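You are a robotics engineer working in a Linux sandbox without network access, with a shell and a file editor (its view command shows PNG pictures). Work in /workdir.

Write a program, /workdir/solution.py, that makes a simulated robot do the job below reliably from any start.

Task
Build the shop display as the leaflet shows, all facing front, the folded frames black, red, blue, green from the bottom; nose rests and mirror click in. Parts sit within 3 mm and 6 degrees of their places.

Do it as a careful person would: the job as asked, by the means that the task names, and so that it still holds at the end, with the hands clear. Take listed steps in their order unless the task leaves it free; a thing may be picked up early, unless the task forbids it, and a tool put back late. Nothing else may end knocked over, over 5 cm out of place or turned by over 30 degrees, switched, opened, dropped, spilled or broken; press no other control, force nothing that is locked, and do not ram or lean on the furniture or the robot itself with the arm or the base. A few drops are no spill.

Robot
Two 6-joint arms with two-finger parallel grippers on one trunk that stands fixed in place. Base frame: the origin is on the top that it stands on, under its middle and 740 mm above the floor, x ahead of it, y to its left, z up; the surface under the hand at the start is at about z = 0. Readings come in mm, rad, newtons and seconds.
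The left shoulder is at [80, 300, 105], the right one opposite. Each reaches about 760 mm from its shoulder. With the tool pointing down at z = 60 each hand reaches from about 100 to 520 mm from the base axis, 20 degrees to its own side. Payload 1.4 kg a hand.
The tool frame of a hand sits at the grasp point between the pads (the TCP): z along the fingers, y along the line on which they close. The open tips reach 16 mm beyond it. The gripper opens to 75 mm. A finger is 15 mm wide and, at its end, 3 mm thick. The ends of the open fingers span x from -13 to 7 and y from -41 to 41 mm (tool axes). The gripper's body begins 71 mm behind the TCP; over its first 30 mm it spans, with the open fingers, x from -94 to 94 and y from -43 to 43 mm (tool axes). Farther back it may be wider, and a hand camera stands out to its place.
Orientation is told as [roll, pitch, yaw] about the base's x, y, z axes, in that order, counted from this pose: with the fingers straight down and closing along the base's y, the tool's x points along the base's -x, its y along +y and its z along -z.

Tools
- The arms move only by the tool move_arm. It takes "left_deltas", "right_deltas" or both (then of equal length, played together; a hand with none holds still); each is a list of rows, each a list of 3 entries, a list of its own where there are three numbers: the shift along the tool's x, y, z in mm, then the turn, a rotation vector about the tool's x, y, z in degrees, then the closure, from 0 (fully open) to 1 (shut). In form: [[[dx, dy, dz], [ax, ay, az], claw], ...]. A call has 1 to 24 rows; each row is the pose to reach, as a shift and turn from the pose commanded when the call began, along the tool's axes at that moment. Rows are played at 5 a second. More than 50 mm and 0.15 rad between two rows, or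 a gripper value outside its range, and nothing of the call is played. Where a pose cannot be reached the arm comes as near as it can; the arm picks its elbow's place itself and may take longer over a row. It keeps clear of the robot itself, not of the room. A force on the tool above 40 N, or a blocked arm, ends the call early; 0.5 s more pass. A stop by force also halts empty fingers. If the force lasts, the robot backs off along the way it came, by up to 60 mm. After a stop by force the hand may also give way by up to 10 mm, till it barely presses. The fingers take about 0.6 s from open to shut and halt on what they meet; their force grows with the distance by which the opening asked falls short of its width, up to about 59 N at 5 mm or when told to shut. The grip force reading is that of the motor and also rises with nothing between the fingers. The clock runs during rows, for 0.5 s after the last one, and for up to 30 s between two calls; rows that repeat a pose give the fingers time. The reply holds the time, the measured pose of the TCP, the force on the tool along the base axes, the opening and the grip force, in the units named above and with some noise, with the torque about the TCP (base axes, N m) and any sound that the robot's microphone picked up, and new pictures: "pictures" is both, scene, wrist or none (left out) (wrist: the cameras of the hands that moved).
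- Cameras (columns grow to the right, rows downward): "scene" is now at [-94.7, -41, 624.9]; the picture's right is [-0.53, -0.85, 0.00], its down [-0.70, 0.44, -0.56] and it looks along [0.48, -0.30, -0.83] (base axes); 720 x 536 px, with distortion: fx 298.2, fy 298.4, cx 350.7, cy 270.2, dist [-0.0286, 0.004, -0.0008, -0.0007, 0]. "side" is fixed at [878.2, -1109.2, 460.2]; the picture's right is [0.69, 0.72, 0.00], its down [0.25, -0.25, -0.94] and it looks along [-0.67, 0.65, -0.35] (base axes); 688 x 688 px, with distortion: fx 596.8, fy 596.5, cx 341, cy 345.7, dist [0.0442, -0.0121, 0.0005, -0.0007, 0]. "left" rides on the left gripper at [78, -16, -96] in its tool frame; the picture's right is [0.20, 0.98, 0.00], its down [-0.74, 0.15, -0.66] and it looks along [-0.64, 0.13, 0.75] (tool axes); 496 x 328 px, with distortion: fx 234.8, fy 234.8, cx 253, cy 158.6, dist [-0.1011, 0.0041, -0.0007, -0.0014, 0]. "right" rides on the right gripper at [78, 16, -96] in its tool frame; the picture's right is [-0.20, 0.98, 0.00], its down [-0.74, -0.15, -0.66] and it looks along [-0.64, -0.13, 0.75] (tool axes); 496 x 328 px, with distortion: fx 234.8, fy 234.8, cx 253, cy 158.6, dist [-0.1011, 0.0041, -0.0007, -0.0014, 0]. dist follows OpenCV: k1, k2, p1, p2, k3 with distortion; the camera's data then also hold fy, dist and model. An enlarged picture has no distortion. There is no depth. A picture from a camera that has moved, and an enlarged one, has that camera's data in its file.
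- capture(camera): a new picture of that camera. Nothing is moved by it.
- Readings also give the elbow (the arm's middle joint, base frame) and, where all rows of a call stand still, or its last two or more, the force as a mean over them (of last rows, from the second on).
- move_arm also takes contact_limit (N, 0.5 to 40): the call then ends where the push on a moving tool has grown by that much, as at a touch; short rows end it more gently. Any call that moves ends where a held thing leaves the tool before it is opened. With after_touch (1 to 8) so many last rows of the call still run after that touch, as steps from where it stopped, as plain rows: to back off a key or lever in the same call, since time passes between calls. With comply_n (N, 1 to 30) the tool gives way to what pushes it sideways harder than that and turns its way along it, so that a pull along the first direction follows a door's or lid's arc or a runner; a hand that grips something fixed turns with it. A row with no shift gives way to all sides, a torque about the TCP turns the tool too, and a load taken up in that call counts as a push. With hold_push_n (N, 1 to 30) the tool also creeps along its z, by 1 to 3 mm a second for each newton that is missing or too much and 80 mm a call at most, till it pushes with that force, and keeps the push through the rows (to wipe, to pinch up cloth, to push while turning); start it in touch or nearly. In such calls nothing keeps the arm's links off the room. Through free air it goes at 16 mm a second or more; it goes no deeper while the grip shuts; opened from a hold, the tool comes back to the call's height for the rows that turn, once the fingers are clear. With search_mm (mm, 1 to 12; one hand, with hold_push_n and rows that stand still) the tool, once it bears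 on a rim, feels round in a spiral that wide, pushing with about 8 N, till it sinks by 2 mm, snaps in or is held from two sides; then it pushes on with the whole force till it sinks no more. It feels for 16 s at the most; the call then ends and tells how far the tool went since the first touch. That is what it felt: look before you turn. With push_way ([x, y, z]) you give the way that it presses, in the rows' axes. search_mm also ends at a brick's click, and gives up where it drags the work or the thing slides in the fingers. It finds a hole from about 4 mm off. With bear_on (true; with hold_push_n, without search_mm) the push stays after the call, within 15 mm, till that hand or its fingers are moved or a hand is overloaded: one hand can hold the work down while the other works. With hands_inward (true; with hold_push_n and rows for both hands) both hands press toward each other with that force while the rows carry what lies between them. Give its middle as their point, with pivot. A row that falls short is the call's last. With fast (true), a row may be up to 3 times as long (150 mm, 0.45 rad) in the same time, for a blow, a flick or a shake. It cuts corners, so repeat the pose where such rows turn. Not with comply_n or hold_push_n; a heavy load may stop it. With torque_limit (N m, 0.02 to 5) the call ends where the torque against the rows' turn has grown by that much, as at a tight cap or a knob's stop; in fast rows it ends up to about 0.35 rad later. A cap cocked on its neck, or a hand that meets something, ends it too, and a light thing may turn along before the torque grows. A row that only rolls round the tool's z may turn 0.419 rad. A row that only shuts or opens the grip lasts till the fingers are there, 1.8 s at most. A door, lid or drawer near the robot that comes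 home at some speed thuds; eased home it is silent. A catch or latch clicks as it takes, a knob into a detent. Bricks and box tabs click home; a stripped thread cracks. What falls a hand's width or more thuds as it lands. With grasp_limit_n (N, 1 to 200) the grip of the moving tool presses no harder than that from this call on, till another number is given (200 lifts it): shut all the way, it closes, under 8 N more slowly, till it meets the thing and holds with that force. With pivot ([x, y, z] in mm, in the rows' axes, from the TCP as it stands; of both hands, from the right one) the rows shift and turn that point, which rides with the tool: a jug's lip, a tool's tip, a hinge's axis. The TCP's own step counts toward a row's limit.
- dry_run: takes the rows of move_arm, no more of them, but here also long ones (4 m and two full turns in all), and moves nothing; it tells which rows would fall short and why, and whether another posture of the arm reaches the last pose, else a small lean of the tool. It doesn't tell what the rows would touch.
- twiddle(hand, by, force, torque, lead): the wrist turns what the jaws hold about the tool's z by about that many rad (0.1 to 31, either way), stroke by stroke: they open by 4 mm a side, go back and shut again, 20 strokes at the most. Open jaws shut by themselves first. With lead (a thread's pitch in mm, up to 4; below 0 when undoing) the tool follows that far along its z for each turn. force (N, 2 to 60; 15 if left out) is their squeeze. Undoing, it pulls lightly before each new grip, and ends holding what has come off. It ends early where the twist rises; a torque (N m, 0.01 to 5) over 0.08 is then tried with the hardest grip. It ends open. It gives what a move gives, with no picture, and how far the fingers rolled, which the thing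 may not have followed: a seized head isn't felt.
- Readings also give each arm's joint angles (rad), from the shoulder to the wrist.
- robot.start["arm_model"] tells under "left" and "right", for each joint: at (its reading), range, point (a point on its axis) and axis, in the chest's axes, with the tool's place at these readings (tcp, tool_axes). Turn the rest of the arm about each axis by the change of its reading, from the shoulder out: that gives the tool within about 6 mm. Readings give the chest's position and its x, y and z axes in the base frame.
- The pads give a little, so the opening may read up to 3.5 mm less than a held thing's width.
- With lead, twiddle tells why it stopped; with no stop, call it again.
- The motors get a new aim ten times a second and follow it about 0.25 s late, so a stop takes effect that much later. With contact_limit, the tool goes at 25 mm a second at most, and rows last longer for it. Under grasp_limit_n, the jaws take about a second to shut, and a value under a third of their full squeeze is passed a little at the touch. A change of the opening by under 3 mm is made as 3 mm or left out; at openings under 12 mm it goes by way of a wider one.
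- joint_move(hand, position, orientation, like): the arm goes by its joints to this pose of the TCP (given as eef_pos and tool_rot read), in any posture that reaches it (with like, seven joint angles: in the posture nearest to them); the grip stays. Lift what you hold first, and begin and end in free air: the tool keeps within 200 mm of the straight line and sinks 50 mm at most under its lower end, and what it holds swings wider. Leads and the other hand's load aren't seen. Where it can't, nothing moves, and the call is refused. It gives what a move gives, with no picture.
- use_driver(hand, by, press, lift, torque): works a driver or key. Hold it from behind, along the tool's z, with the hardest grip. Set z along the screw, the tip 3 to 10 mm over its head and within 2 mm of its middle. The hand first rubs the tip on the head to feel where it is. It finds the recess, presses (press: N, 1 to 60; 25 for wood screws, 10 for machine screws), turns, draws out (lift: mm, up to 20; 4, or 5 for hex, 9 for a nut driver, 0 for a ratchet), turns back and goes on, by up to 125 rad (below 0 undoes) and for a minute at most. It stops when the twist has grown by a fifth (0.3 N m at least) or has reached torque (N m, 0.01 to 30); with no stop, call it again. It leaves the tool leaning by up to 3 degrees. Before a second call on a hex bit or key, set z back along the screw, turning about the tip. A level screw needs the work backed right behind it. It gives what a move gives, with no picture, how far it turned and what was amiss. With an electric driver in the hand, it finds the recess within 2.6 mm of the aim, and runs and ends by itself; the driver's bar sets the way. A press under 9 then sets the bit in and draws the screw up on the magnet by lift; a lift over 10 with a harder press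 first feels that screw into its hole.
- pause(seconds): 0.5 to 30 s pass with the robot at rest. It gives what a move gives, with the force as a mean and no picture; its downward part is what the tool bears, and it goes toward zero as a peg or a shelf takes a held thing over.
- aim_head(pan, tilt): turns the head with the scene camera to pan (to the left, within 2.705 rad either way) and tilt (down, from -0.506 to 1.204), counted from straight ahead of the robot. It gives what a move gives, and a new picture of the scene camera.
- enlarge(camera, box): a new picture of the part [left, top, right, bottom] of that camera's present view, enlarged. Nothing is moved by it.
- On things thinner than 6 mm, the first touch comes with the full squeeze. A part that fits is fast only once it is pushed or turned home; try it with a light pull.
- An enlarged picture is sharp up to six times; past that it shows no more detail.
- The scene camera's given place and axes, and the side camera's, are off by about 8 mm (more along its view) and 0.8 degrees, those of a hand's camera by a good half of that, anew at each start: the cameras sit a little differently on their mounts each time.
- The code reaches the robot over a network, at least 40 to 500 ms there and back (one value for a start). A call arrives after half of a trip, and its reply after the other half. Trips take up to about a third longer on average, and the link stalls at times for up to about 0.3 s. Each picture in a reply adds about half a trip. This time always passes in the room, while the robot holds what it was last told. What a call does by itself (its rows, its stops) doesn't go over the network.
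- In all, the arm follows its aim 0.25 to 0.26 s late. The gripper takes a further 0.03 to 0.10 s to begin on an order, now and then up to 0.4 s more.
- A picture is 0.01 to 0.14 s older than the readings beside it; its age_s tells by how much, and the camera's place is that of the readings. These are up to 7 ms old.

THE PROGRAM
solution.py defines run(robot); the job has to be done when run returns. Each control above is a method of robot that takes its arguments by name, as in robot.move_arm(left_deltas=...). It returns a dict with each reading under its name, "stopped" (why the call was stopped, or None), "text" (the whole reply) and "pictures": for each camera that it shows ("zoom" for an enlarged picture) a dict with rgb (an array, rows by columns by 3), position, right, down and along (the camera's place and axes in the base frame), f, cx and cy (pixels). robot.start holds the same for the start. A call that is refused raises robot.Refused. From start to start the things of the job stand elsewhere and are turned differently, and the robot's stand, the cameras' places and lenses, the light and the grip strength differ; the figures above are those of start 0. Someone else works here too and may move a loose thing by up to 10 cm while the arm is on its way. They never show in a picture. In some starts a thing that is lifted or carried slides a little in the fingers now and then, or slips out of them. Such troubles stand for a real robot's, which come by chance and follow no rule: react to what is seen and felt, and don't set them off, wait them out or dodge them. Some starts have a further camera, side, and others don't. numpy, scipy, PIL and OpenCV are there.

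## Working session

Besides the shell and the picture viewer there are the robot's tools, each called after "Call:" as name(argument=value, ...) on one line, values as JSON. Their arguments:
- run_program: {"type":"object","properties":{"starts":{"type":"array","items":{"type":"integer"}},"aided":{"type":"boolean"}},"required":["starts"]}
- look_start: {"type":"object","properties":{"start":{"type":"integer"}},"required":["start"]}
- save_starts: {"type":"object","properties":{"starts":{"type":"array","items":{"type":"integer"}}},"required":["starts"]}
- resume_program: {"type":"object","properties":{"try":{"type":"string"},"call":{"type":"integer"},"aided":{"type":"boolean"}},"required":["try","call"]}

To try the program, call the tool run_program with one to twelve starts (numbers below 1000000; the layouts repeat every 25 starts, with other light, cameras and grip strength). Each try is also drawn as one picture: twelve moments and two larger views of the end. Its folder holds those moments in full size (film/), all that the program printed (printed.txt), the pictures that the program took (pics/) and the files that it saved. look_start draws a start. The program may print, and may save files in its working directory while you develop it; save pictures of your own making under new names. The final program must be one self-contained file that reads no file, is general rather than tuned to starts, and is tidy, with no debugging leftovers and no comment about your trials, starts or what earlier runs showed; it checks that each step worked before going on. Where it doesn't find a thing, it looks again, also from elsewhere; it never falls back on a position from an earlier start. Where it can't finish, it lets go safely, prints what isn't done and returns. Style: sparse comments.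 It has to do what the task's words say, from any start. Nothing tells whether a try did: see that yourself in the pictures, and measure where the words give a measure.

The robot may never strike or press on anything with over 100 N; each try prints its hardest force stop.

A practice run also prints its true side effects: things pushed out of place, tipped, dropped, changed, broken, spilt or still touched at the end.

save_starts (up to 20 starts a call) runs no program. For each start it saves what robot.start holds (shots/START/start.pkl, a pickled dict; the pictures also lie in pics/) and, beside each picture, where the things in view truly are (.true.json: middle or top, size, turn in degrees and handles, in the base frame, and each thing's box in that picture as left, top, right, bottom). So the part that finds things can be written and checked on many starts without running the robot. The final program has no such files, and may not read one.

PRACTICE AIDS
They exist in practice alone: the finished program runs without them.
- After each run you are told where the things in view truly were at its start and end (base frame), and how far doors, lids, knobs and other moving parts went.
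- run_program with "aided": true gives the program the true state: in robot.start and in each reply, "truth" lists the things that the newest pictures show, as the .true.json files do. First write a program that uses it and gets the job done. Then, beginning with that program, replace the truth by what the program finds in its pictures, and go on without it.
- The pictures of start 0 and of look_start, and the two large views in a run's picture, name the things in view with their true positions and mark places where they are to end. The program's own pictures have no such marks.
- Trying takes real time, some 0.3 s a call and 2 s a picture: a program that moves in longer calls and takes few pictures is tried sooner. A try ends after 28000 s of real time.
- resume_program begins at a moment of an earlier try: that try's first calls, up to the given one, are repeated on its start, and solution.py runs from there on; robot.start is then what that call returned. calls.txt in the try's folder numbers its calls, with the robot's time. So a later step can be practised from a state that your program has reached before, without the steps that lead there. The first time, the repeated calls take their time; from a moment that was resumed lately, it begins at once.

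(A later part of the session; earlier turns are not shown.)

```bash
cd /workdir && cat src/c_parts.py src/d_arm.py
```

```text
# ---------------------------------------------------------------- the parts (mm; x to the front, z up)

MIDDLE = -15.0
PANEL_Y = 83.0
RUN, RISE = 58.0, 30.0
SLAB = 5.5
REST_HOLES = (-75, -10, 55, 120)
FRAME_COLOURS = ('black', 'red', 'blue', 'green')


def around(c, size):
    return c - size / 2, c + size / 2


def peg(x, length, width, z0, z1, paint, chamfer=1.5):
    """Upright peg from z0 to its chamfered end at z1."""
    span, neck = around(x, length) + around(0, width), z1 - math.copysign(chamfer, z1 - z0)
    return [block(*span, z0, neck, paint), block(*span, neck, z1, paint, 0, chamfer)]


def plinth_shape():
    holes = [around(x, 30.8) + around(MIDDLE + y, 8.8) for x in (-85, 75) for y in (-PANEL_Y, PANEL_Y)]
    holes += [around(132, 4.8) + around(MIDDLE, 90.8), around(-90, 8.6) + around(100, 8.6)]
    floor = block(-145, 145, -120, 120, -20, -12, Paint((40, 28, 22), WALNUT.side))
    return Shape(pierced(-145, 145, -120, 120, -12, 0, holes, WALNUT) + [floor], [block(-145, 145, -120, 120, -20, 0, WALNUT)])


def shelf_shape():
    holes = [around(2, 16.8) + around(y, 8.8) for y in (-PANEL_Y, PANEL_Y)] + [around(12, 6.6) + around(0, 8.6)]
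    lips = [block(-22, -19, -96, 96, SLAB, 10.4, WHITE), block(19.2, 22, -96, 96, SLAB, 10.4, BRASS)]
    return Shape(pierced(-22, 22, -96, 96, 0, SLAB, holes, WHITE) + lips, [block(-22, 22, -96, 96, 0, SLAB, WHITE)] + lips)


def panel_shape():
    solids = [block(-127, -105, -4, 4, 0, 139, BEECH)]
    for k in range(4):
        top = 16 + k * RISE
        solids += [block(69 - k * RUN, 127 - k * RUN, -4, 4, 0, top, BEECH)] + peg(107.1 - k * RUN, 16, 8, top, top + 10.2, BEECH, 1.4)
    for s in (-1, 1):
        outline = [(-116 + s * x, z) for x, z in ((11, 139), (2.4, 139), (2.4, 160), (3.5, 161), (11, 161))]
        solids.append(prism(outline, 1, -4, 4, BEECH))
    return Shape(solids + peg(-73.5, 30, 8, 0, -12, BEECH) + peg(86.5, 30, 8, 0, -12, BEECH))


def rest_shape():
    half = [(10.5, 0), (9.5, 9), (5.6, 14.9), (2, 18)]
    return Shape([prism(half + [(-y, z) for y, z in half[::-1]], 0, -5.5, 5.5, BRASS)] + peg(0, 6, 8, 0, -5, BRASS, 1))


MIRROR_DISC = pose([-9.35, 0, 159.2], ry(-15))


def mirror_shape():
    c, n = MIRROR_DISC[:3, 3], MIRROR_DISC[:3, 0]
    bright, shaded = Paint(BRASS.top, BRASS.top, creases=False), Paint((100, 68, 40), (100, 68, 40))
    stand = [rod([0, 0, 0.8], [0, 0, 4.5], 8.75, shaded, 16), rod([0, 0, 4.5], [0, 0, 4.9], 8.95, bright, 40), rod([0, 0, 0], [0, 0, 128], 3.8, BRASS)]
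    disc = [rod(c - 3.65 * n, c + 3.65 * n, (21, 34.8), BRASS, 24, (0, 0, 1)), rod(c, c + 3.8 * n, (19, 32.8), UNKNOWN, 12, (0, 0, 1))]
    return Shape(stand + disc + peg(0, 8, 8, 0, -10, shaded))


def board_shape(width, height):
    y = width / 2
    return Shape([block(-2, 2, -y, y, 0, height, WHITE), block(1, 2.05, 2 - y, y - 2, 2, height - 2, UNKNOWN)])


def holder_shape(length, width, holes):
    span = around(0, length) + around(0, width)
    floor = block(*span, 0, 3, Paint((70, 70, 66), WHITE.side))
    holes = [around(x, along) + around(0, across) for x, along, across in holes]
    return Shape(pierced(*span, 3, 13.3, holes, WHITE) + [floor], [block(*span, 0, 13.3, WHITE)])


def frame_shape(half_width, half_height, squareness, bridge, top, side):
    """Folded spectacles; the origin lies under the bridge."""
    paint = Paint(top, side, creases=False)
    t = (np.arange(16) + 0.5) * math.pi / 8
    y, z = (np.sign(v) * np.abs(v) ** (2 / squareness) for v in (np.cos(t), np.sin(t)))
    y, z = 34.6 + half_width * y, 1.95 + half_height * (1 + z)
    inner, outer = 35.6 - half_width, 32.6 + half_width
    solids = tube([(0, -inner, bridge - 2), (1, -3, bridge), (1, 3, bridge), (0, inner, bridge - 2)], (1.95, 2.3), paint)
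    for s, fold in ((1, 8), (-1, 0)):
        hinge, along = np.array([-9.65, s * 66.1, 31.7]), rz(fold) @ [0, -s, 0] * [-1, 1, 1]
        solids += tube(np.c_[-y ** 2 / 910, s * y, z], (1.95, 2.3), paint, closed=True)
        solids += tube([(-4, s * outer, 31.7), (-5, s * 66.5, 31.7), hinge], (2, 2.2), paint, (0, 0, 1))
        solids += tube([hinge + d * along - [0, 0, drop] for d, drop in ((0, 0), (82, 0), (98, 7.2), (121, 29.6))], (2.6, 1.7), paint)
    halves = [(3.3, 13), (-2, 69), (-12, 69), (-19, 13)], [(3.3, -13), (-23, -13), (-28.5, -55), (-12, -69), (-2, -69)]
    return Shape(solids, [prism(half, 2, 0, 2 * half_height + 4, paint) for half in halves] + [block(-23, 3.3, -13, 13, 19, 36, paint)])


SHAPES = {
    'plinth': plinth_shape(), 'shelf': shelf_shape(), 'panel': panel_shape(), 'rest': rest_shape(), 'mirror': mirror_shape(),
    'header': board_shape(200, 70), 'plate': board_shape(90, 36),
    'rack': Shape([block(*around(0, 239), *around(0, 88.6), 0, 15.3, WHITE)]),
    'strip': holder_shape(316, 44, [(-140, 8.6, 8.6)] + [(x, 6.6, 8.6) for x in REST_HOLES]),
    'header holder': holder_shape(28, 220, [(0, 4.8, 200.8)]), 'plate holder': holder_shape(28, 120, [(0, 4.8, 90.8)]),
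    'black': frame_shape(25.7, 19.1, 3.9, 30.4, (55, 48, 45), (25, 22, 20)),
    'red': frame_shape(26.1, 17.5, 2.75, 28, (185, 35, 28), (100, 20, 15)),
    'blue': frame_shape(24.7, 21, 2.1, 33, (50, 62, 150), (20, 25, 85)),
    'green': frame_shape(25.7, 19.1, 3.9, 30.4, (45, 112, 55), (18, 55, 28)),
}

KITS = {
    'plinth': [('plinth', 0, 0, 20)],
    'rack': [('rack', 0, 0, 0), ('panel', -2, 28, 16), ('panel', -2, -28, 16)],
    'strip': [('strip', 0, 0, 0), ('mirror', -140, 0, 13.3)] + [('rest', x, 0, 13.3) for x in REST_HOLES],
    'header': [('header holder', 0, 0, 0), ('header', 0, 0, 3)],
    'plate': [('plate holder', 0, 0, 0), ('plate', 0, 0, 3)],
}


# ---------------------------------------------------------------- the robot's own body

def finger_shape(s):
    """In the tool's axes, with the pad at y = 0."""
    cuts = ((16, -5.2, 6, 0.15, 3), (0.5, -17.6, 7, 0, 4.95), (-14.6, -30.8, 8.3, 0.85, 6.7), (-50, -63, 9.2, 2.75, 20.8))
    rings = [[(back, s * a, z), (front, s * a, z), (front, s * b, z), (back, s * b, z)] for z, back, front, a, b in cuts]
    root = block(-100, 9.3, *sorted((s * 2, s * 25)), -66, -50, UNKNOWN)
    heel = prism([(-50, -32), (-100, -47), (-100, -50), (-50, -50)], 1, *sorted((s * 2, s * 12)), UNKNOWN)
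    return Shape([Solid(a, b, FINGER) for a, b in zip(rings, rings[1:])] + [root, heel])


def hand_shape(s):
    return Shape([block(-98, 11, -43, 43, -82, -64, UNKNOWN), block(-98, -70, -15, 15, -106, -82, UNKNOWN),
                  rod([-44, 0, -82], [-44, 0, -190], 30, UNKNOWN, 8), rod([-20, 0, -122], [80, s * 16, -118], 5, UNKNOWN, 4),
                  rod([80, s * 16.4, -100], [96, s * 19.6, -119], 13, UNKNOWN, 4, (0, 1, 0))])


def link_shapes(base):
    """Shapes that ride on the first four joints, as they lie with the arm at REFERENCE."""
    def limb(*rods):
        return Shape([rod(base + p, base + q, r, UNKNOWN, 8) for p, q, r in rods])
    return [limb(([0, 0, 0], [0, 0, 70], 40), ([20, -45, 105], [20, 45, 105], 42)),
            limb(([20, 0, 105], [20, 0, 369], 34), ([20, -42, 369], [20, 42, 369], 40)),
            limb(([20, 0, 369], [50, 0, 440], 40), ([30, 0, 429], [265, 0, 429], 33)),
            limb(([265, -42, 429], [265, 42, 429], 40), ([339, 0, 460], [339, 0, 535], 38), ([265, 0, 440], [339, 0, 490], 30))]


# ---------------------------------------------------------------- the arms

FRICTION = np.array([8, 20, 17, 14, 11, 11]) * 1e-3
STIFFNESS = np.array([80, 80, 80, 10, 10, 10.0])
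LEVERS = np.array([380, 380, 330, 200, 180, 100.0])
OPEN = 75.0
ROOM = 22.0


class Trouble(Exception):
    """A step did not work out."""


class Hand(Node):
    """The true tool frame, from the joint readings and what has been learnt of their errors.

    The errors are, six each: the arm's footing, the joints' zeros, their give under gravity,
    the gripper's mount, and a remainder that holds for the present posture only.
    """

    COV = np.diag(np.concatenate([np.diag(spread(3, 1)), np.full(6, 0.03) ** 2, np.array([0.1, 1, 1.5, 8, 15, 0.1]) ** 2 * 1e-6,
                                  np.diag(spread(0.5, 0.2)), np.diag(spread(0.5, 0.15))]))

    def __init__(self, name, shape, chain):
        super().__init__(name, shape)
        self.chain, self.q = chain, chain.at
        self.errors = np.zeros(30)
        self.errors[12:18] = np.array([0, 0.5, 1, 10, 15, 0]) * 1e-3

    def weight(self, q):
        """Torque of gravity on each joint, in N m."""
        T, p, axes = self.chain.frames(q)
        mass = np.array([0, 1.2, 1, 0.4, 0.4, 0.7])[:, None]
        centres = np.array([p[0], (p[1] + p[2]) / 2, (p[2] + p[3]) / 2, p[4], p[5], apply(T, [-44, 0, -90])])
        moment = np.cumsum((mass * centres)[::-1], 0)[::-1] - np.cumsum(mass[::-1], 0)[::-1] * p
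        return (np.cross(moment, [0, 0, -9.81e-3]) * axes).sum(1)

    def bent(self, q):
        return q + self.errors[6:12] + self.errors[12:18] * self.weight(q)

    def footing(self):
        foot = self.chain.point[0]
        return pose(foot + self.errors[:3], rot(self.errors[3:6])) @ pose(-foot)

    def links(self, q):
        """True motion of the links, and the true tool frame, at these readings."""
        links = self.footing() @ self.chain.links(self.bent(q))
        return links, moved(links[5] @ self.chain.tool, self.errors[18:24] + self.errors[24:])

    def joints(self, goal, seed=None):
        """Readings at which the tool truly lies at the goal, and the miss."""
        q, miss = self.chain.solve(goal) if seed is None else (seed, 0)
        for most in (50, 3, 3):
            if miss < most:
                q, miss = self.chain.ik(goal @ inv(self.links(q)[1]) @ self.chain.fk(q), q)
        return q, miss

    def sensitivity(self):
        J = self.chain.jacobian(self.bent(self.q))[1]
        foot = np.eye(6)
        foot[:3, 3:] = np.cross(np.eye(3), self.T[:3, 3] - self.chain.point[0]).T
        local = np.kron(np.eye(2), self.T[:3, :3].T)
        return np.hstack([local @ foot, local @ J, local @ J * self.weight(self.q), np.eye(6), np.eye(6)])

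    def correct(self, step):
        self.errors = self.errors + step
        self.T = self.links(self.q)[1]


class Link(Node):
    def __init__(self, shape, hand, index):
        super().__init__('link', shape)
        self.hand, self.index, self.key = hand, index, None
        self.home = inv(hand.chain.links(REFERENCE)[index])

    def world(self):
        key = self.hand.q.tobytes() + self.hand.errors.tobytes()
        if key != self.key:
            self.key, self.T = key, self.hand.links(self.hand.q)[0][self.index] @ self.home
        return self.T


class Arm:
    """Plans and plays the motion of one arm. Postures are given as the joint readings to be reached."""

    def __init__(self, rig, side):
        start = rig.robot.start
        self.rig, self.side, self.belief = rig, side, rig.belief
        self.chain = Chain(start['arm_model'][side], np.array(start['chest position']))
        self.hand = Hand(side + ' hand', hand_shape(1 if side == 'right' else -1), self.chain)
        self.fingers = [Node('finger', finger_shape(s), parent=self.hand) for s in (1, -1)]
        self.links = [Link(shape, self.hand, k) for k, shape in enumerate(link_shapes(self.chain.point[0] * [1, 1, 0]))]
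        self.camera = Node(side, T=inv(self.pose_read(start)) @ camera_pose(start['pictures'][side]), parent=self.hand)
        self.belief.reset(self.hand, Hand.COV)
        self.belief.reset(self.camera, spread(4.5, 0.5))
        self.aim, self.sag = None, np.zeros(6)
        self.drag = np.tile(FRICTION, (2, 1))
        self.width, self.load, self.hold = OPEN, None, None
        self.read(start)

    @property
    def q(self):
        return self.hand.q

    def pose_read(self, reply):
        turn = Rotation.from_euler('xyz', reply[self.side + '_tool_rot']).as_matrix()
        return pose(reply[self.side + '_eef_pos'], turn @ DOWN)

    def read(self, reply):
        q = np.array(reply[self.side + '_joint angles'])[MOVING]
        T, J = self.chain.jacobian(q)
        weight = np.repeat([1 / 0.12, 1 / 8e-4], 3)
        J = J * weight[:, None]
        q = q + np.linalg.solve(J.T @ J + np.eye(6) / 6e-4 ** 2, J.T @ (gap(T, self.pose_read(reply)) * weight))
        keep = np.r_[np.ones(24), np.full(6, math.exp(-np.abs(q - self.q).max() / 0.4))]
        self.belief.fade(self.hand, keep, Hand.COV)
        self.hand.q = q
        self.hand.correct((keep - 1) * self.hand.errors)
        self.opening, self.force = reply[self.side + '_opening'], np.array(reply[self.side + '_wrist_force'])
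        for finger, s in zip(self.fingers, (1, -1)):
            finger.T = pose([0, s * self.opening / 2, 0])

    def holds(self):
        return bool(self.load) and self.opening > 0.35 * self.hold.thick

    def bodies(self):
        return self.links + [self.hand] + self.fingers

    def outline(self, q, width, load=None):
        """Shapes and poses of the moving links, the hand and its load (shape, pose in the hand) in a posture."""
        links, T = self.hand.links(q)
        parts = [(link.shape, links[link.index] @ link.home) for link in self.links[1:]] + [(self.hand.shape, T)]
        parts += [(finger.shape, T @ pose([0, s * width / 2, 0])) for finger, s in zip(self.fingers, (1, -1))]
        return parts + ([(load[0], T @ load[1])] if load else [])

    # ------------------------------------------------------------ playing rows

    def sync(self):
        """Makes the commanded posture known; this disturbs that of the other arm a little."""
        aim = np.clip(self.q + self.sag, self.chain.low + 0.005, self.chain.high - 0.005)
        T = self.chain.fk(aim)
        self.rig.call('joint_move', hand=self.side, position=T[:3, 3].tolist(), like=np.insert(aim, 2, 0).tolist(),
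                      orientation=Rotation.from_matrix(T[:3, :3] @ DOWN).as_euler('xyz').tolist())
        self.aim, self.rig.synced = aim, self

    def play(self, aims, stride=1, **options):
        """Commands the postures, one a row."""
        if self.aim is None:
            self.sync()
        rows, last = [], self.aim
        for aim in np.clip(aims, self.chain.low + 0.002, self.chain.high - 0.002):
            step = gap(self.chain.fk(last), self.chain.fk(aim))
            n = int(max(np.linalg.norm(step[:3]) / 46, np.linalg.norm(step[3:]) / 0.14, np.abs(aim - last).max() / 0.2) / stride) + 1
            rows += list(np.linspace(last, aim, n + 1)[1:])
            last = aim
        for part in np.array_split(rows, -(-len(rows) // 24)):
            steps = [step_of(self.chain.fk(self.aim), self.chain.fk(aim)) for aim in part]
            deltas = [[d[:3].tolist(), np.degrees(d[3:]).tolist(), 1 - self.width / OPEN] for d in steps]
            reply = self.rig.call('move_arm', **{self.side + '_deltas': deltas}, **options)
            self.aim = None if reply['stopped'] else part[-1]
            if reply['stopped']:
                raise Trouble(f"the {self.side} arm was stopped: {reply['stopped']}")
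        if min(map(self.slack, rows)) < 2:
            self.aim = None

    def friction(self, q):
        """How far each joint's command must run ahead of it; the shoulder's grows with its load."""
        return FRICTION + np.eye(6)[1] * 1.25e-3 * (abs(self.hand.weight(q)[1]) - 9)

    def lead(self, sign):
        """The like, as last felt here, for joints that turn with these signs."""
        return sign * np.where(sign > 0, *self.drag)

    def follow(self, path):
        """Runs through the postures, each joint commanded ahead by its friction, and ends at ease."""
        lead = np.tanh(np.diff(path, axis=0, prepend=[self.q]) / 4e-4) * [self.friction(q) for q in path]
        self.play(np.vstack([path + lead, path[-1] + lead[-1], path[-1]]) + self.sag)
        self.drag = np.tile(self.friction(self.q), (2, 1))
        if (np.abs(path[-1] - self.q) > self.drag[0] + 0.02).any():
            self.aim = None

    def slide(self, goal, step=3):
        """Goes along a line to the goal; joints that hardly have to turn stay where friction holds them."""
        path = self.straight(goal, step)
        sign = np.sign(path[-1] - self.q) * (np.abs(path[-1] - self.q) > 3e-3)
        self.play(np.where(sign, path + [path[-1]] * 2, self.q) + self.lead(sign) + self.sag)

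    def trim(self, goal, way, points, tolerance, dipping=False):
        """Draws a few joints back and brings them up again, till the tool's points lie as they would at the goal.

        Before a dip, it matters little where the shoulder stands.
        """
        for attempt in range(9):
            J = self.chain.jacobian(self.hand.bent(self.q))[1]
            moves = np.array([np.c_[np.eye(3), np.cross(np.eye(3), p).T] for p in points @ goal[:3, :3].T])
            middle = moves.mean(0)
            weights = np.vstack([middle, *((moves - middle) * [[1], [1], [0.4]] / len(moves) ** 0.5), 14 * np.eye(3, 6, 3)])
            if dipping:
                along = unit(weights @ J[:, 1])
                weights -= 0.87 * np.outer(along, along @ weights)
            miss, A = weights @ gap(self.hand.T, goal), weights @ J
            if np.linalg.norm(miss) < tolerance * (1 + 0.08 * attempt):
                break
            plans = []
            for chosen in itertools.product((0, 1), repeat=6):
                if 0 < sum(chosen) < 4:
                    B = A * chosen
                    step = np.linalg.solve(B.T @ B + 100 * np.eye(6), B.T @ miss)
                    plans.append((np.sum((miss - B @ step) ** 2) + np.sum((1e-3 * B) ** 2), step, np.array(chosen)))
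            _, step, chosen = min(plans, key=lambda plan: plan[0])
            inward = way @ middle @ J / np.linalg.norm(middle @ J, axis=0)
            sign, q = np.sign(np.where(np.abs(inward) > 0.3, inward, step)) * chosen, self.q + step
            back, ahead = q - sign * 5e-3 + 1.3 * self.lead(-sign), q + self.lead(sign)
            self.play(np.array([back] * 3 + [ahead - sign * 4e-3] + [ahead] * 4) + self.sag)
            self.drag += 0.4 * np.clip(sign * (q - self.q), -0.01, 0.01) * [sign > 0, sign < 0]
            self.sag = np.clip(self.sag + 0.6 * np.clip(q - self.q, -0.004, 0.004) * (1 - chosen), -0.02, 0.02)

    def dip(self, angle):
        """Lowers or lifts the arm by its shoulder alone, which strays least; it pushes a few newtons at the most."""
        sign = np.eye(6)[1] * np.sign(angle)
        goal, extra = self.q + sign * abs(angle), 0
        for _ in range(3):
            ramp = np.linspace(0, 1, 4)[[0, 1, 2, 3, 3, 3], None]
            self.play(self.q + sign * ((goal - self.q) @ sign * ramp + extra) + self.lead(sign) + self.sag)
            if (goal - self.q) @ sign < 3e-3:
                break
            extra += 5e-3

    def give(self, q, point, force=-UP, twist=0):
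        """How far each joint yields when the arm exerts a force (N) on a point, and a twist (N mm) about the upright."""
        T, J = self.chain.jacobian(q)
        return J.T @ np.r_[force, np.cross(point - T[:3, 3], force) + twist * UP] / 1000 / STIFFNESS

    def strength(self, q, point):
        """The hardest push that can be commanded before the robot would take the hand to be too near its own arm."""
        give = self.give(q, point)
        return next((force for force in range(0, 44, 2) if self.slack(q + give * (force + 2)) < -1), 44)

    def push(self, force, point):
        """Bears down on a point for a moment."""
        effort = np.interp(range(1, 25), [0, 11, 12, 23], [0, 1, 1, 0]) * min(force, self.strength(self.q, point))
        with contextlib.suppress(Trouble):
            self.play(self.q + self.sag + np.outer(effort, self.give(self.q, point)))

    def tug(self, goal, force, twist):
        """Pulls at a pose, so briefly that a thing which breaks loose does not slide far."""
        q, give = self.straight(goal, 50)[-1], self.give(self.q, goal[:3, 3], force, twist)
        self.play(q + self.sag + np.outer([0.25, 0.45, 0.55, 1, 0.4, 0.1, 0, 0], give), stride=2.8, fast=True)

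    def settle(self, q, size=2.0, n=6):
        """Rocks the joints into the middle of their friction, and learns how far they sag."""
        aims = [q + self.friction(q) * [1, 1, -1, 1, 1, 1] * a * (-1) ** k for k, a in enumerate(np.linspace(size, 0.9, n)) for _ in range(2)]
        self.play(np.array(aims + [q] * 2) + self.sag)
        self.sag = np.clip(self.sag + 0.6 * (q - self.q), -0.02, 0.02)

    def straight(self, goal, step):
        """Postures along the straight line to a pose."""
        d, q, path = gap(self.hand.T, goal), self.q, []
        n = int(max(np.linalg.norm(d[:3]), 200 * np.linalg.norm(d[3:])) / step) + 1
        for k in range(1, n + 1):
            q, miss = self.hand.joints(nudge(self.hand.T, d * k / n), q)
            if miss > 6:
                raise Trouble(f'the {self.side} arm cannot follow a line')
            path.append(q)
        return path

    def grip(self, width, force=None):
        self.width = min(max(width, 0), OPEN)
        self.play([self.q + self.sag] * (7 if force else 3), **({'grasp_limit_n': force} if force else {}))

    # ------------------------------------------------------------ planning

    def reached(self, poses):
        """Posture for the first of the poses that the joints reach with ease and that has room, else for the last."""
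        obstacles, rated = self.rig.obstacles(self), []
        for k, T in enumerate(poses):
            q, miss = self.hand.joints(T)
            if T is poses[-1] or miss < 0.5 and self.chain.margin(q) > 0.03 and self.slack(q) > 8:
                rated.append((min(self.room(q, obstacles), 6) - 0.7 * k, q))
        return max(rated, key=lambda posture: posture[0])[1]

    def slack(self, q):
        """How much nearer to its own upper arm the robot would let the hand's camera, body and fingertips come."""
        links = self.chain.links(q)
        T = inv(links[1] @ self.links[1].home) @ links[5] @ self.chain.tool
        p = apply(T, [self.camera.T[:3, 3] + [10, 0, -14], [0, 0, -72], [0, 0, 10]])
        p -= np.r_[self.chain.point[0][:2], 0] + [20, 0, 105]
        p[:, 2] -= np.clip(p[:, 2], 0, 264)
        return (np.linalg.norm(p, axis=1) - [58, 78, 80]).min()

    def room(self, q, obstacles):
        load = self.load and (self.load.shape, self.load.T)
        outline = self.outline(q, max(self.opening, self.width), load)
        return min(1.6 * distance(outline[:2], obstacles, ROOM + 3), distance(outline[2:], obstacles, ROOM + 18), 2 * self.slack(q))

    def travel(self, goal):
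        """Goes to a posture, slowly where there is little room; a load is carried on a short, low way."""
        space = Space(self, goal)
        way = next(filter(None, (space.route(ROOM * share) for share in (1, 0.6, 0.36))), None)
        if not way:
            raise Trouble(f'no clear way for the {self.side} arm')
        if self.load:
            way = space.tightened(way)
        path = []
        for k, (a, b) in enumerate(zip(way, way[1:])):
            length, done = span(a, b), 0
            first, last = space.pace(way, k), space.pace(way, k + 1)
            while done < length:
                room = self.room(a + (b - a) * done / length, space.obstacles)
                done += min(6 + 1.2 * max(room, 0), first + 8 + 0.8 * done, last + 0.55 * (length - done))
                path.append(a + (b - a) * min(done / length, 1))
        if path:
            self.aim = self.aim if self.rig.synced is self else None
            self.follow(path)


def span(a, b):
    """Roughly how far an arm moves between two postures."""
    return np.linalg.norm((a - b) * LEVERS)


class Space:
    """The free postures of an arm that is to go to a goal. Near the way's two ends, less room has to do."""

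    def __init__(self, arm, goal):
        self.arm, self.obstacles = arm, arm.rig.obstacles(arm)
        self.ends = [(q, arm.room(q, self.obstacles)) for q in (arm.q, goal)]
        if self.ends[1][1] < 0:
            raise Trouble(f'no room for the {arm.side} arm where it is to go')

    def reach(self, a, b, room):
        """The farthest posture toward b that is come to freely."""
        done, length = 0, span(a, b)
        while done < length:
            q = a + (b - a) * done / length
            spare = self.arm.room(q, self.obstacles) - min([room] + [there - 0.7 + 0.06 * span(q, end) for end, there in self.ends])
            if spare < 0:
                return a + (b - a) * max(done - 20, 0) / length
            done += 7 + spare
        return b

    def free(self, a, b, room):
        return self.reach(a, b, room) is b

    def route(self, room):
        """Corners of a way with that much room, if there is one: two trees grown till they meet."""
        chain, rng = self.arm.chain, np.random.default_rng(0)
        trees, low, high = [[[q]] for q, _ in self.ends], chain.low + 0.03, chain.high - 0.03
        for k in range(260):
            home, away = trees[k % 2], trees[1 - k % 2]
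            q = root = home[0][0]
            if 0 < k < 13:
                T = chain.fk(root)
                back, up, ahead = ((0, 40, 0), (50, 0, 0), (0, 90, 0), (40, 40, 60), (0, 160, 0), (60, 0, 130))[(k - 1) // 2]
                q = np.clip(chain.ik(nudge(T, np.r_[[ahead, 0, up] - back * T[:3, 2], 0, 0, 0]), root)[0], low, high)
            elif k:
                q = root + (away[0][0] - root) * rng.uniform(0, 1) ** 2
                q = np.clip(q + rng.uniform(0.2, 1.3) * rng.normal([0, -0.2, 0, 0.15, 0, 0], [0.25, 0.3, 0.35, 0.3, 0.2, 0.2]), low, high)
            branch = min(home, key=lambda branch: span(branch[-1], q))
            q = self.reach(branch[-1], q, room)
            if k and span(q, branch[-1]) < 5:
                continue
            home.append(branch + [q])
            other = min(away, key=lambda branch: span(branch[-1], q))
            if self.free(other[-1], q, room):
                return self.pruned((home[-1] + other[::-1])[::-1 if k % 2 else 1], room)
        return None

    def pruned(self, way, room):
        kept = [0]
        while kept[-1] < len(way) - 1:
            later = range(len(way) - 1, kept[-1] + 1, -1)
            kept.append(next((j for j in later if self.free(way[kept[-1]], way[j], room)), kept[-1] + 1))
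        return [way[j] for j in kept]

    def tightened(self, way):
        """The way drawn taut like a string, with ample room."""
        for halved in (False, True, True):
            if halved:
                way = way[:1] + [q for a, b in zip(way, way[1:]) for q in ([(a + b) / 2, b] if span(a, b) > 120 else [b])]
            for k in list(range(1, len(way) - 1)) * 4:
                a, b = way[k - 1], way[k + 1]
                pull = a + (b - a) * span(a, way[k]) / (span(a, way[k]) + span(way[k], b)) - way[k]
                for q in (way[k] + share * pull for share in (1, 0.5, 0.2) if span(share * pull, 0) > 6):
                    if self.free(q, a, ROOM + 4) and self.free(q, b, ROOM + 4):
                        way[k] = q
                        break
        return way

    @staticmethod
    def pace(way, k):
        """Length of a row at a corner: short where the way bends sharply, and at its ends."""
        if not 0 < k < len(way) - 1:
            return 6
        before, after = ((way[j + 1] - way[j]) * LEVERS / max(span(way[j + 1], way[j]), 1e-6) for j in (k - 1, k))
        return 8 / max(np.linalg.norm(after - before), 0.2)
```

```bash
cd /workdir && cat src/e_rig.py; cat src/run.txt
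```

```text
# ---------------------------------------------------------------- seeing the bench

BENCH_AREA = np.array([[70, -830], [490, 230]])
POLE = Shape([rod([0, 0, 0], [0, 0, 60], 48, UNKNOWN, 8), rod([0, 0, 60], [-130, 0, 520], 25, UNKNOWN, 8)])
BEHIND = Shape([prism([(90, 0), (-70, 270), (-250, 0)], 1, -1000, -430, UNKNOWN)])


def pixel_grid(low, high, step):
    return np.stack(np.meshgrid(np.arange(low[0], high[0], step), np.arange(low[1], high[1], step)), -1)


def balanced(view):
    """The picture, scaled so that the bench has its usual colour."""
    rgb = view.smooth[::3, ::3].reshape(-1, 3)
    green = rgb[(rgb[:, 1] > 1.3 * rgb[:, 0]) & (rgb[:, 1] > rgb[:, 2])]
    return view.smooth * (BENCH.top / np.median(green, axis=0) if len(green) else 1)


def frame_colour(view, frame, bodies):
    """Name of the colour that the view shows on the frame."""
    uv = view.project(apply(frame.world(), frame.shape.corners))[0]
    low, high = np.clip([uv.min(0), uv.max(0) + 1], 0, view.size).astype(int)
    grid = pixel_grid(low, high, max(int((high - low).max()) // 160, 1))
    own = trace(bodies, view.camera.world()[:3, 3], view.rays(grid.reshape(-1, 2)))[1] == bodies.index(frame)
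    core = cv2.erode(own.reshape(grid.shape[:2]).astype(np.uint8), np.ones((3, 3))) > 0
    if core.sum() < 20:
        return None
    r, g, b = np.log(balanced(view)[grid[core][:, 1], grid[core][:, 0]] + 4).T
    red, blue = np.median(r - g), np.median(b - g)
    return 'red' if red > 0.25 else 'blue' if blue > 0.15 else 'black' if red + blue > -1.05 else 'green'


class Finder:
    """Proposes places on the bench for groups of bodies, by how their colours match some views."""

    CELL = 90
    SHIFTS = pixel_grid((-45, -45), (45, 45), 4.5).reshape(-1, 2)

    def __init__(self, views, known):
        self.views, self.maps, self.tones, self.bare = views, {}, {}, {}
        known = [Node(body.name, body.shape.hull, body.world()) for body in known]
        for view in views:
            self.tones[view] = tone(balanced(view)).astype(np.float32)
            grid = pixel_grid((0, 0), view.size, 4)
            bare = trace(known, view.camera.world()[:3, 3], view.rays(grid.reshape(-1, 2)))[1].reshape(grid.shape[:2]) < 0
            bare = cv2.erode(cv2.resize(bare.astype(np.float32), tuple((view.size - 2).tolist())), np.ones((3, 3)))
            self.bare[view] = np.pad(bare, 1)

    def likeness(self, view, colour):
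        key = view, *np.round(tone(colour) * 5)
        if key not in self.maps:
            d = self.tones[view] - tone(colour).astype(np.float32)
            level = d.mean(-1)
            self.maps[key] = np.exp(-((d - level[..., None]) ** 2).sum(-1) / 0.04 - level ** 2 / 0.3) * self.bare[view]
        return self.maps[key]

    def strokes(self, view):
        """Where the view shows thin dark things."""
        if view not in self.maps:
            green = self.tones[view][..., 1]
            size = int(8 * view.f[0] / view.camera.world()[2, 3]) | 1
            depth = cv2.morphologyEx(green, cv2.MORPH_BLACKHAT, cv2.getStructuringElement(cv2.MORPH_ELLIPSE, (size, size)))
            self.maps[view] = cv2.GaussianBlur(np.clip(depth / 0.2 - 0.3, 0, 1.6), (0, 0), size / 10) * self.bare[view]
        return self.maps[view]

    def scores(self, view, points, colours, thin):
        """For every shift of the points, how much more they fall on their colours than on the bench."""
        uv = view.project(points + np.eye(3, k=-1)[:, None])[0].astype(np.float32)
        uv = uv[0] + np.tensordot(self.SHIFTS.astype(np.float32), uv[1:] - uv[0], 1)
        if thin:
            return view.read(uv, self.strokes(view)).mean(1)
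        total, keys = -view.read(uv, self.likeness(view, BENCH.top)).sum(1), np.round(tone(colours) * 5) @ [1, 100, 10000]
        for key, i in zip(*np.unique(keys, return_index=True)):
            total += view.read(uv[:, keys == key], self.likeness(view, colours[i])).sum(1)
        return total / len(points)

    def exposure(self, view, points):
        """How well the view shows these points."""
        clear = view.read(view.project(points[None])[0], self.bare[view])[0] * view.inside(points)
        return clear.mean() + 0.2 * view.inside(points, 25).mean()

    def best(self, bodies, centre, yaw):
        """Best score and pose of the bodies' common root within one cell, at one turn."""
        root = bodies[0].line()[-1]
        root.T = pose(centre, rz(yaw))
        corners = np.vstack([apply(body.world(), body.shape.corners) for body in bodies])
        view = max(self.views, key=lambda view: self.exposure(view, corners))
        uv, z = view.project(corners)
        if z.min() < 30 or not view.inside(corners).any():
            return 0, root.T, view
        pitch, eye = np.ptp(uv, axis=0).prod() ** 0.5 / 36, view.camera.world()[:3, 3]
        grid = pixel_grid(uv.min(0) - 3 * pitch, uv.max(0) + 3 * pitch, pitch)
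        rays = view.rays(grid.reshape(-1, 2))
        depth, which, colour = trace(bodies, eye, rays)[:3]
        own = (which >= 0).reshape(grid.shape[:2]).astype(np.uint8)
        on, off = (k[np.linspace(0, len(k) - 1, 80).astype(int)] for k in map(np.flatnonzero, (own, cv2.dilate(own, np.ones((5, 5))) > own)))
        points, thin = eye + rays * depth[:, None], bodies[0].name in FRAME_COLOURS
        scores = self.scores(view, points[on], colour[on], thin)
        scores -= self.scores(view, points[off], np.tile(np.median(colour[on], 0), (80, 1)), thin)
        return scores.max(), pose(centre + np.r_[self.SHIFTS[scores.argmax()], 0], rz(yaw)), view

    def guesses(self, bodies, turn):
        """Distinct (score, pose, view), best first, with the root turned by up to so many degrees either way."""
        size = max(body.shape.radius for body in bodies)
        cells = pixel_grid(*(BENCH_AREA + self.CELL / 2), self.CELL).reshape(-1, 2) @ np.eye(2, 3)
        rough, fine = (np.outer(np.arange(0, turn, step), [1, -1]).ravel()[1:] for step in (22, min(400 / size, 6)))
        cells = sorted(cells, key=lambda c: -max(self.best(bodies, c, yaw)[0] for yaw in rough))[:8]
        guesses = []
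        for guess in sorted((self.best(bodies, c, yaw) for c in cells for yaw in fine), key=lambda g: -g[0]):
            if all(np.linalg.norm(gap(guess[1], g[1]) * [1, 1, 1, 0, 0, 40]) > 22 for g in guesses):
                guesses.append(guess)
        return guesses


class Rig:
    """The robot, and what it believes about the things on the bench."""

    def __init__(self, robot):
        self.robot, self.belief, self.things, self.heard, self.synced = robot, Belief(), [], '', None
        self.right, self.left = self.arms = Arm(self, 'right'), Arm(self, 'left')
        pictures = robot.start['pictures']
        self.head = Node('scene', T=camera_pose(pictures['scene']))
        self.belief.reset(self.head, spread([8, 8, 14], 0.9))
        self.wide = {camera: View(pictures[camera.name], camera) for camera in (self.head, self.right.camera, self.left.camera)}
        for arm in self.arms:
            self.learn([self.wide[arm.camera]], arm.fingers)

    def call(self, name, **arguments):
        reply = getattr(self.robot, name)(**arguments)
        self.heard += str(reply.get('heard', ''))
        if 'right_eef_pos' in reply:
            for arm in self.arms:
                arm.read(reply)
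        return reply

    def bodies(self):
        return self.things + self.right.bodies() + self.left.bodies()

    def obstacles(self, arm, but=()):
        bodies = [b for b in self.bodies() if b not in but and b not in arm.links and arm.hand not in b.line()]
        return [body.placed() for body in bodies] + [(POLE, np.eye(4)), (BEHIND, np.eye(4))]

    def picture(self, camera, points=None, most=6.0):
        """A view from the camera, enlarged as far as the points allow."""
        wide = self.wide[camera]
        if points is not None:
            uv, z = wide.project(np.array(points))
            uv = np.clip(uv[z > 15], 0, wide.size)
            if len(uv):
                half = wide.size / 2 * np.clip((np.ptp(uv, axis=0) / wide.size).max() + 0.04, 1 / most, 1)
                centre = np.clip((uv.min(0) + uv.max(0)) / 2, half, wide.size - half)
                box = np.r_[centre - half, centre + half].astype(int).tolist()
                return View(self.call('enlarge', camera=camera.name, box=box)['pictures']['zoom'], camera)
        return View(self.call('capture', camera=camera.name)['pictures'][camera.name], camera)

    def survey(self):
        """Overlapping views of the whole bench from the head."""
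        (x0, y0), (x1, y1) = BENCH_AREA
        bands = np.linspace(y0, y1 - 520, 3)
        return [self.picture(self.head, [(x, y + dy, 0) for x in (x0, x1) for dy in (0, 520)]) for y in bands]

    def match(self, views, shown, focus=None):
        """Fit of the shown bodies to the views; it moves them till it is accepted or undone."""
        bodies = self.bodies()
        fit = self.belief.fit(views, bodies + [body for body in shown if body not in bodies], shown)
        fit.search(shown)
        if focus in shown and fit.refine([body for body in shown if body is not focus], 8):
            fit.search([focus])
        fit.refine(shown, 8)
        fit.refine(shown, 4)
        return fit

    def look(self, arm, focus):
        """Learns from the hand's and the head's view of a thing and its surroundings; returns the fit."""
        points = apply(focus.world(), focus.shape.hull.corners)
        middle, size = points.mean(0), np.ptp(points, axis=0).max()
        self.call('pause', seconds=0.5)
        views = [self.picture(self.head, np.vstack([points, middle + 55 * np.vstack([np.eye(3), -np.eye(3)])]))]
        if arm:
            views.append(self.picture(arm.camera))
            if size < 150:
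                views.append(self.picture(arm.camera, points, 2.5))
        return self.learn(views, [thing for thing in self.things if np.linalg.norm(thing.world()[:3, 3] - middle) < 330], focus)

    def learn(self, views, shown, focus=None):
        """Accepts the fit of those bodies that the views bear out."""
        fit = first = self.match(views, shown, focus)
        doubtful = [body for body in shown if fit.laid(body) > 10 and fit.firmness(body) < 0.35]
        if doubtful:
            fit.undo()
            fit = self.match(views, [body for body in shown if body not in doubtful], focus)
            fit.support.update({body: first.support[body] for body in doubtful})
        if fit.share() > 0.5:
            self.belief.accept(fit)
        else:
            fit.undo()
            fit.support = {}
        self.latest = fit
        return fit

    def plausible(self, fit, upset):
        """Whether the bodies of a trial fit are borne out, are mostly in sight, and have room where they stand."""
        bodies, view = fit.shown, fit.views[0]
        thin = bodies[0].name in FRAME_COLOURS
        in_sight = sum(len(marks.edge) for marks in fit.marks) / max(sum(len(Marks(view, body, bodies, 7).edge) for body in bodies), 40)
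        lifted = [(body.shape, raised(body.world(), 15 if upset else 3)) for body in bodies]
        clear = all(distance(lifted, [thing.placed()], 1) > (-6 if thing.name in FRAME_COLOURS else 0) for thing in self.things)
        clear &= all(np.linalg.norm(gap(thing.world(), bodies[0].world())[:2]) > 25 for thing in self.things if thing.name == bodies[0].name)
        borne_out = fit.share() > (0.52 if thin else 0.6 if upset else 0.7) and in_sight > (0.6 if thin or upset else 0.3)
        borne_out &= not thin or fit.share() * fit.laid(bodies[0]) > 40
        return borne_out and clear and (not thin or frame_colour(view, bodies[0], fit.bodies) == bodies[0].name)

    def find(self, bodies, views, upset):
        """Searches the views for bodies that ride on one root; tells whether it has put them where they are.

        Things that may be upset are sought at any turn, and also propped up on others.
        """
        root, trials, thin = bodies[0].line()[-1], [], bodies[0].name in FRAME_COLOURS
        stance = spread([8, 8, 9], [5, 5, 4]) if upset else spread([5, 5, 0.2], [0.15, 0.15, 4])
        for score, T, view in Finder(views, self.bodies()).guesses(bodies, 180 if upset else 35)[:6 if thin or upset else 3]:
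            if score < (0.06 if thin else 0.15) or any(trial[0] > 1 for trial in trials):
                break
            root.T = T
            if thin or upset:
                view = self.picture(view.camera, np.vstack([apply(body.world(), body.shape.hull.corners * 1.2) for body in bodies]), 4)
            self.belief.reset(root, stance)
            fit = self.match([view], bodies)
            if self.plausible(fit, upset):
                trials.append((fit.share() + score / 2 + 0.2 * thin, T, view))
            fit.undo()
        if trials:
            _, root.T, view = max(trials, key=lambda trial: trial[0])
            rough = self.match([view], bodies)
            found = [node.T for node in rough.free]
            rough.undo()
            self.belief.loosen(root, spread([60, 60, 0], [0, 0, 20]))
            fit = self.belief.fit([view], rough.bodies, bodies)
            for node, T in zip(fit.free, found):
                node.T = T
            fit.refine(bodies, 4)
            self.belief.accept(fit)
        return bool(trials)


def run(robot):
    job = Job(robot)
    all(job.attempt(*step) for step in job.steps())
    job.finish()
```

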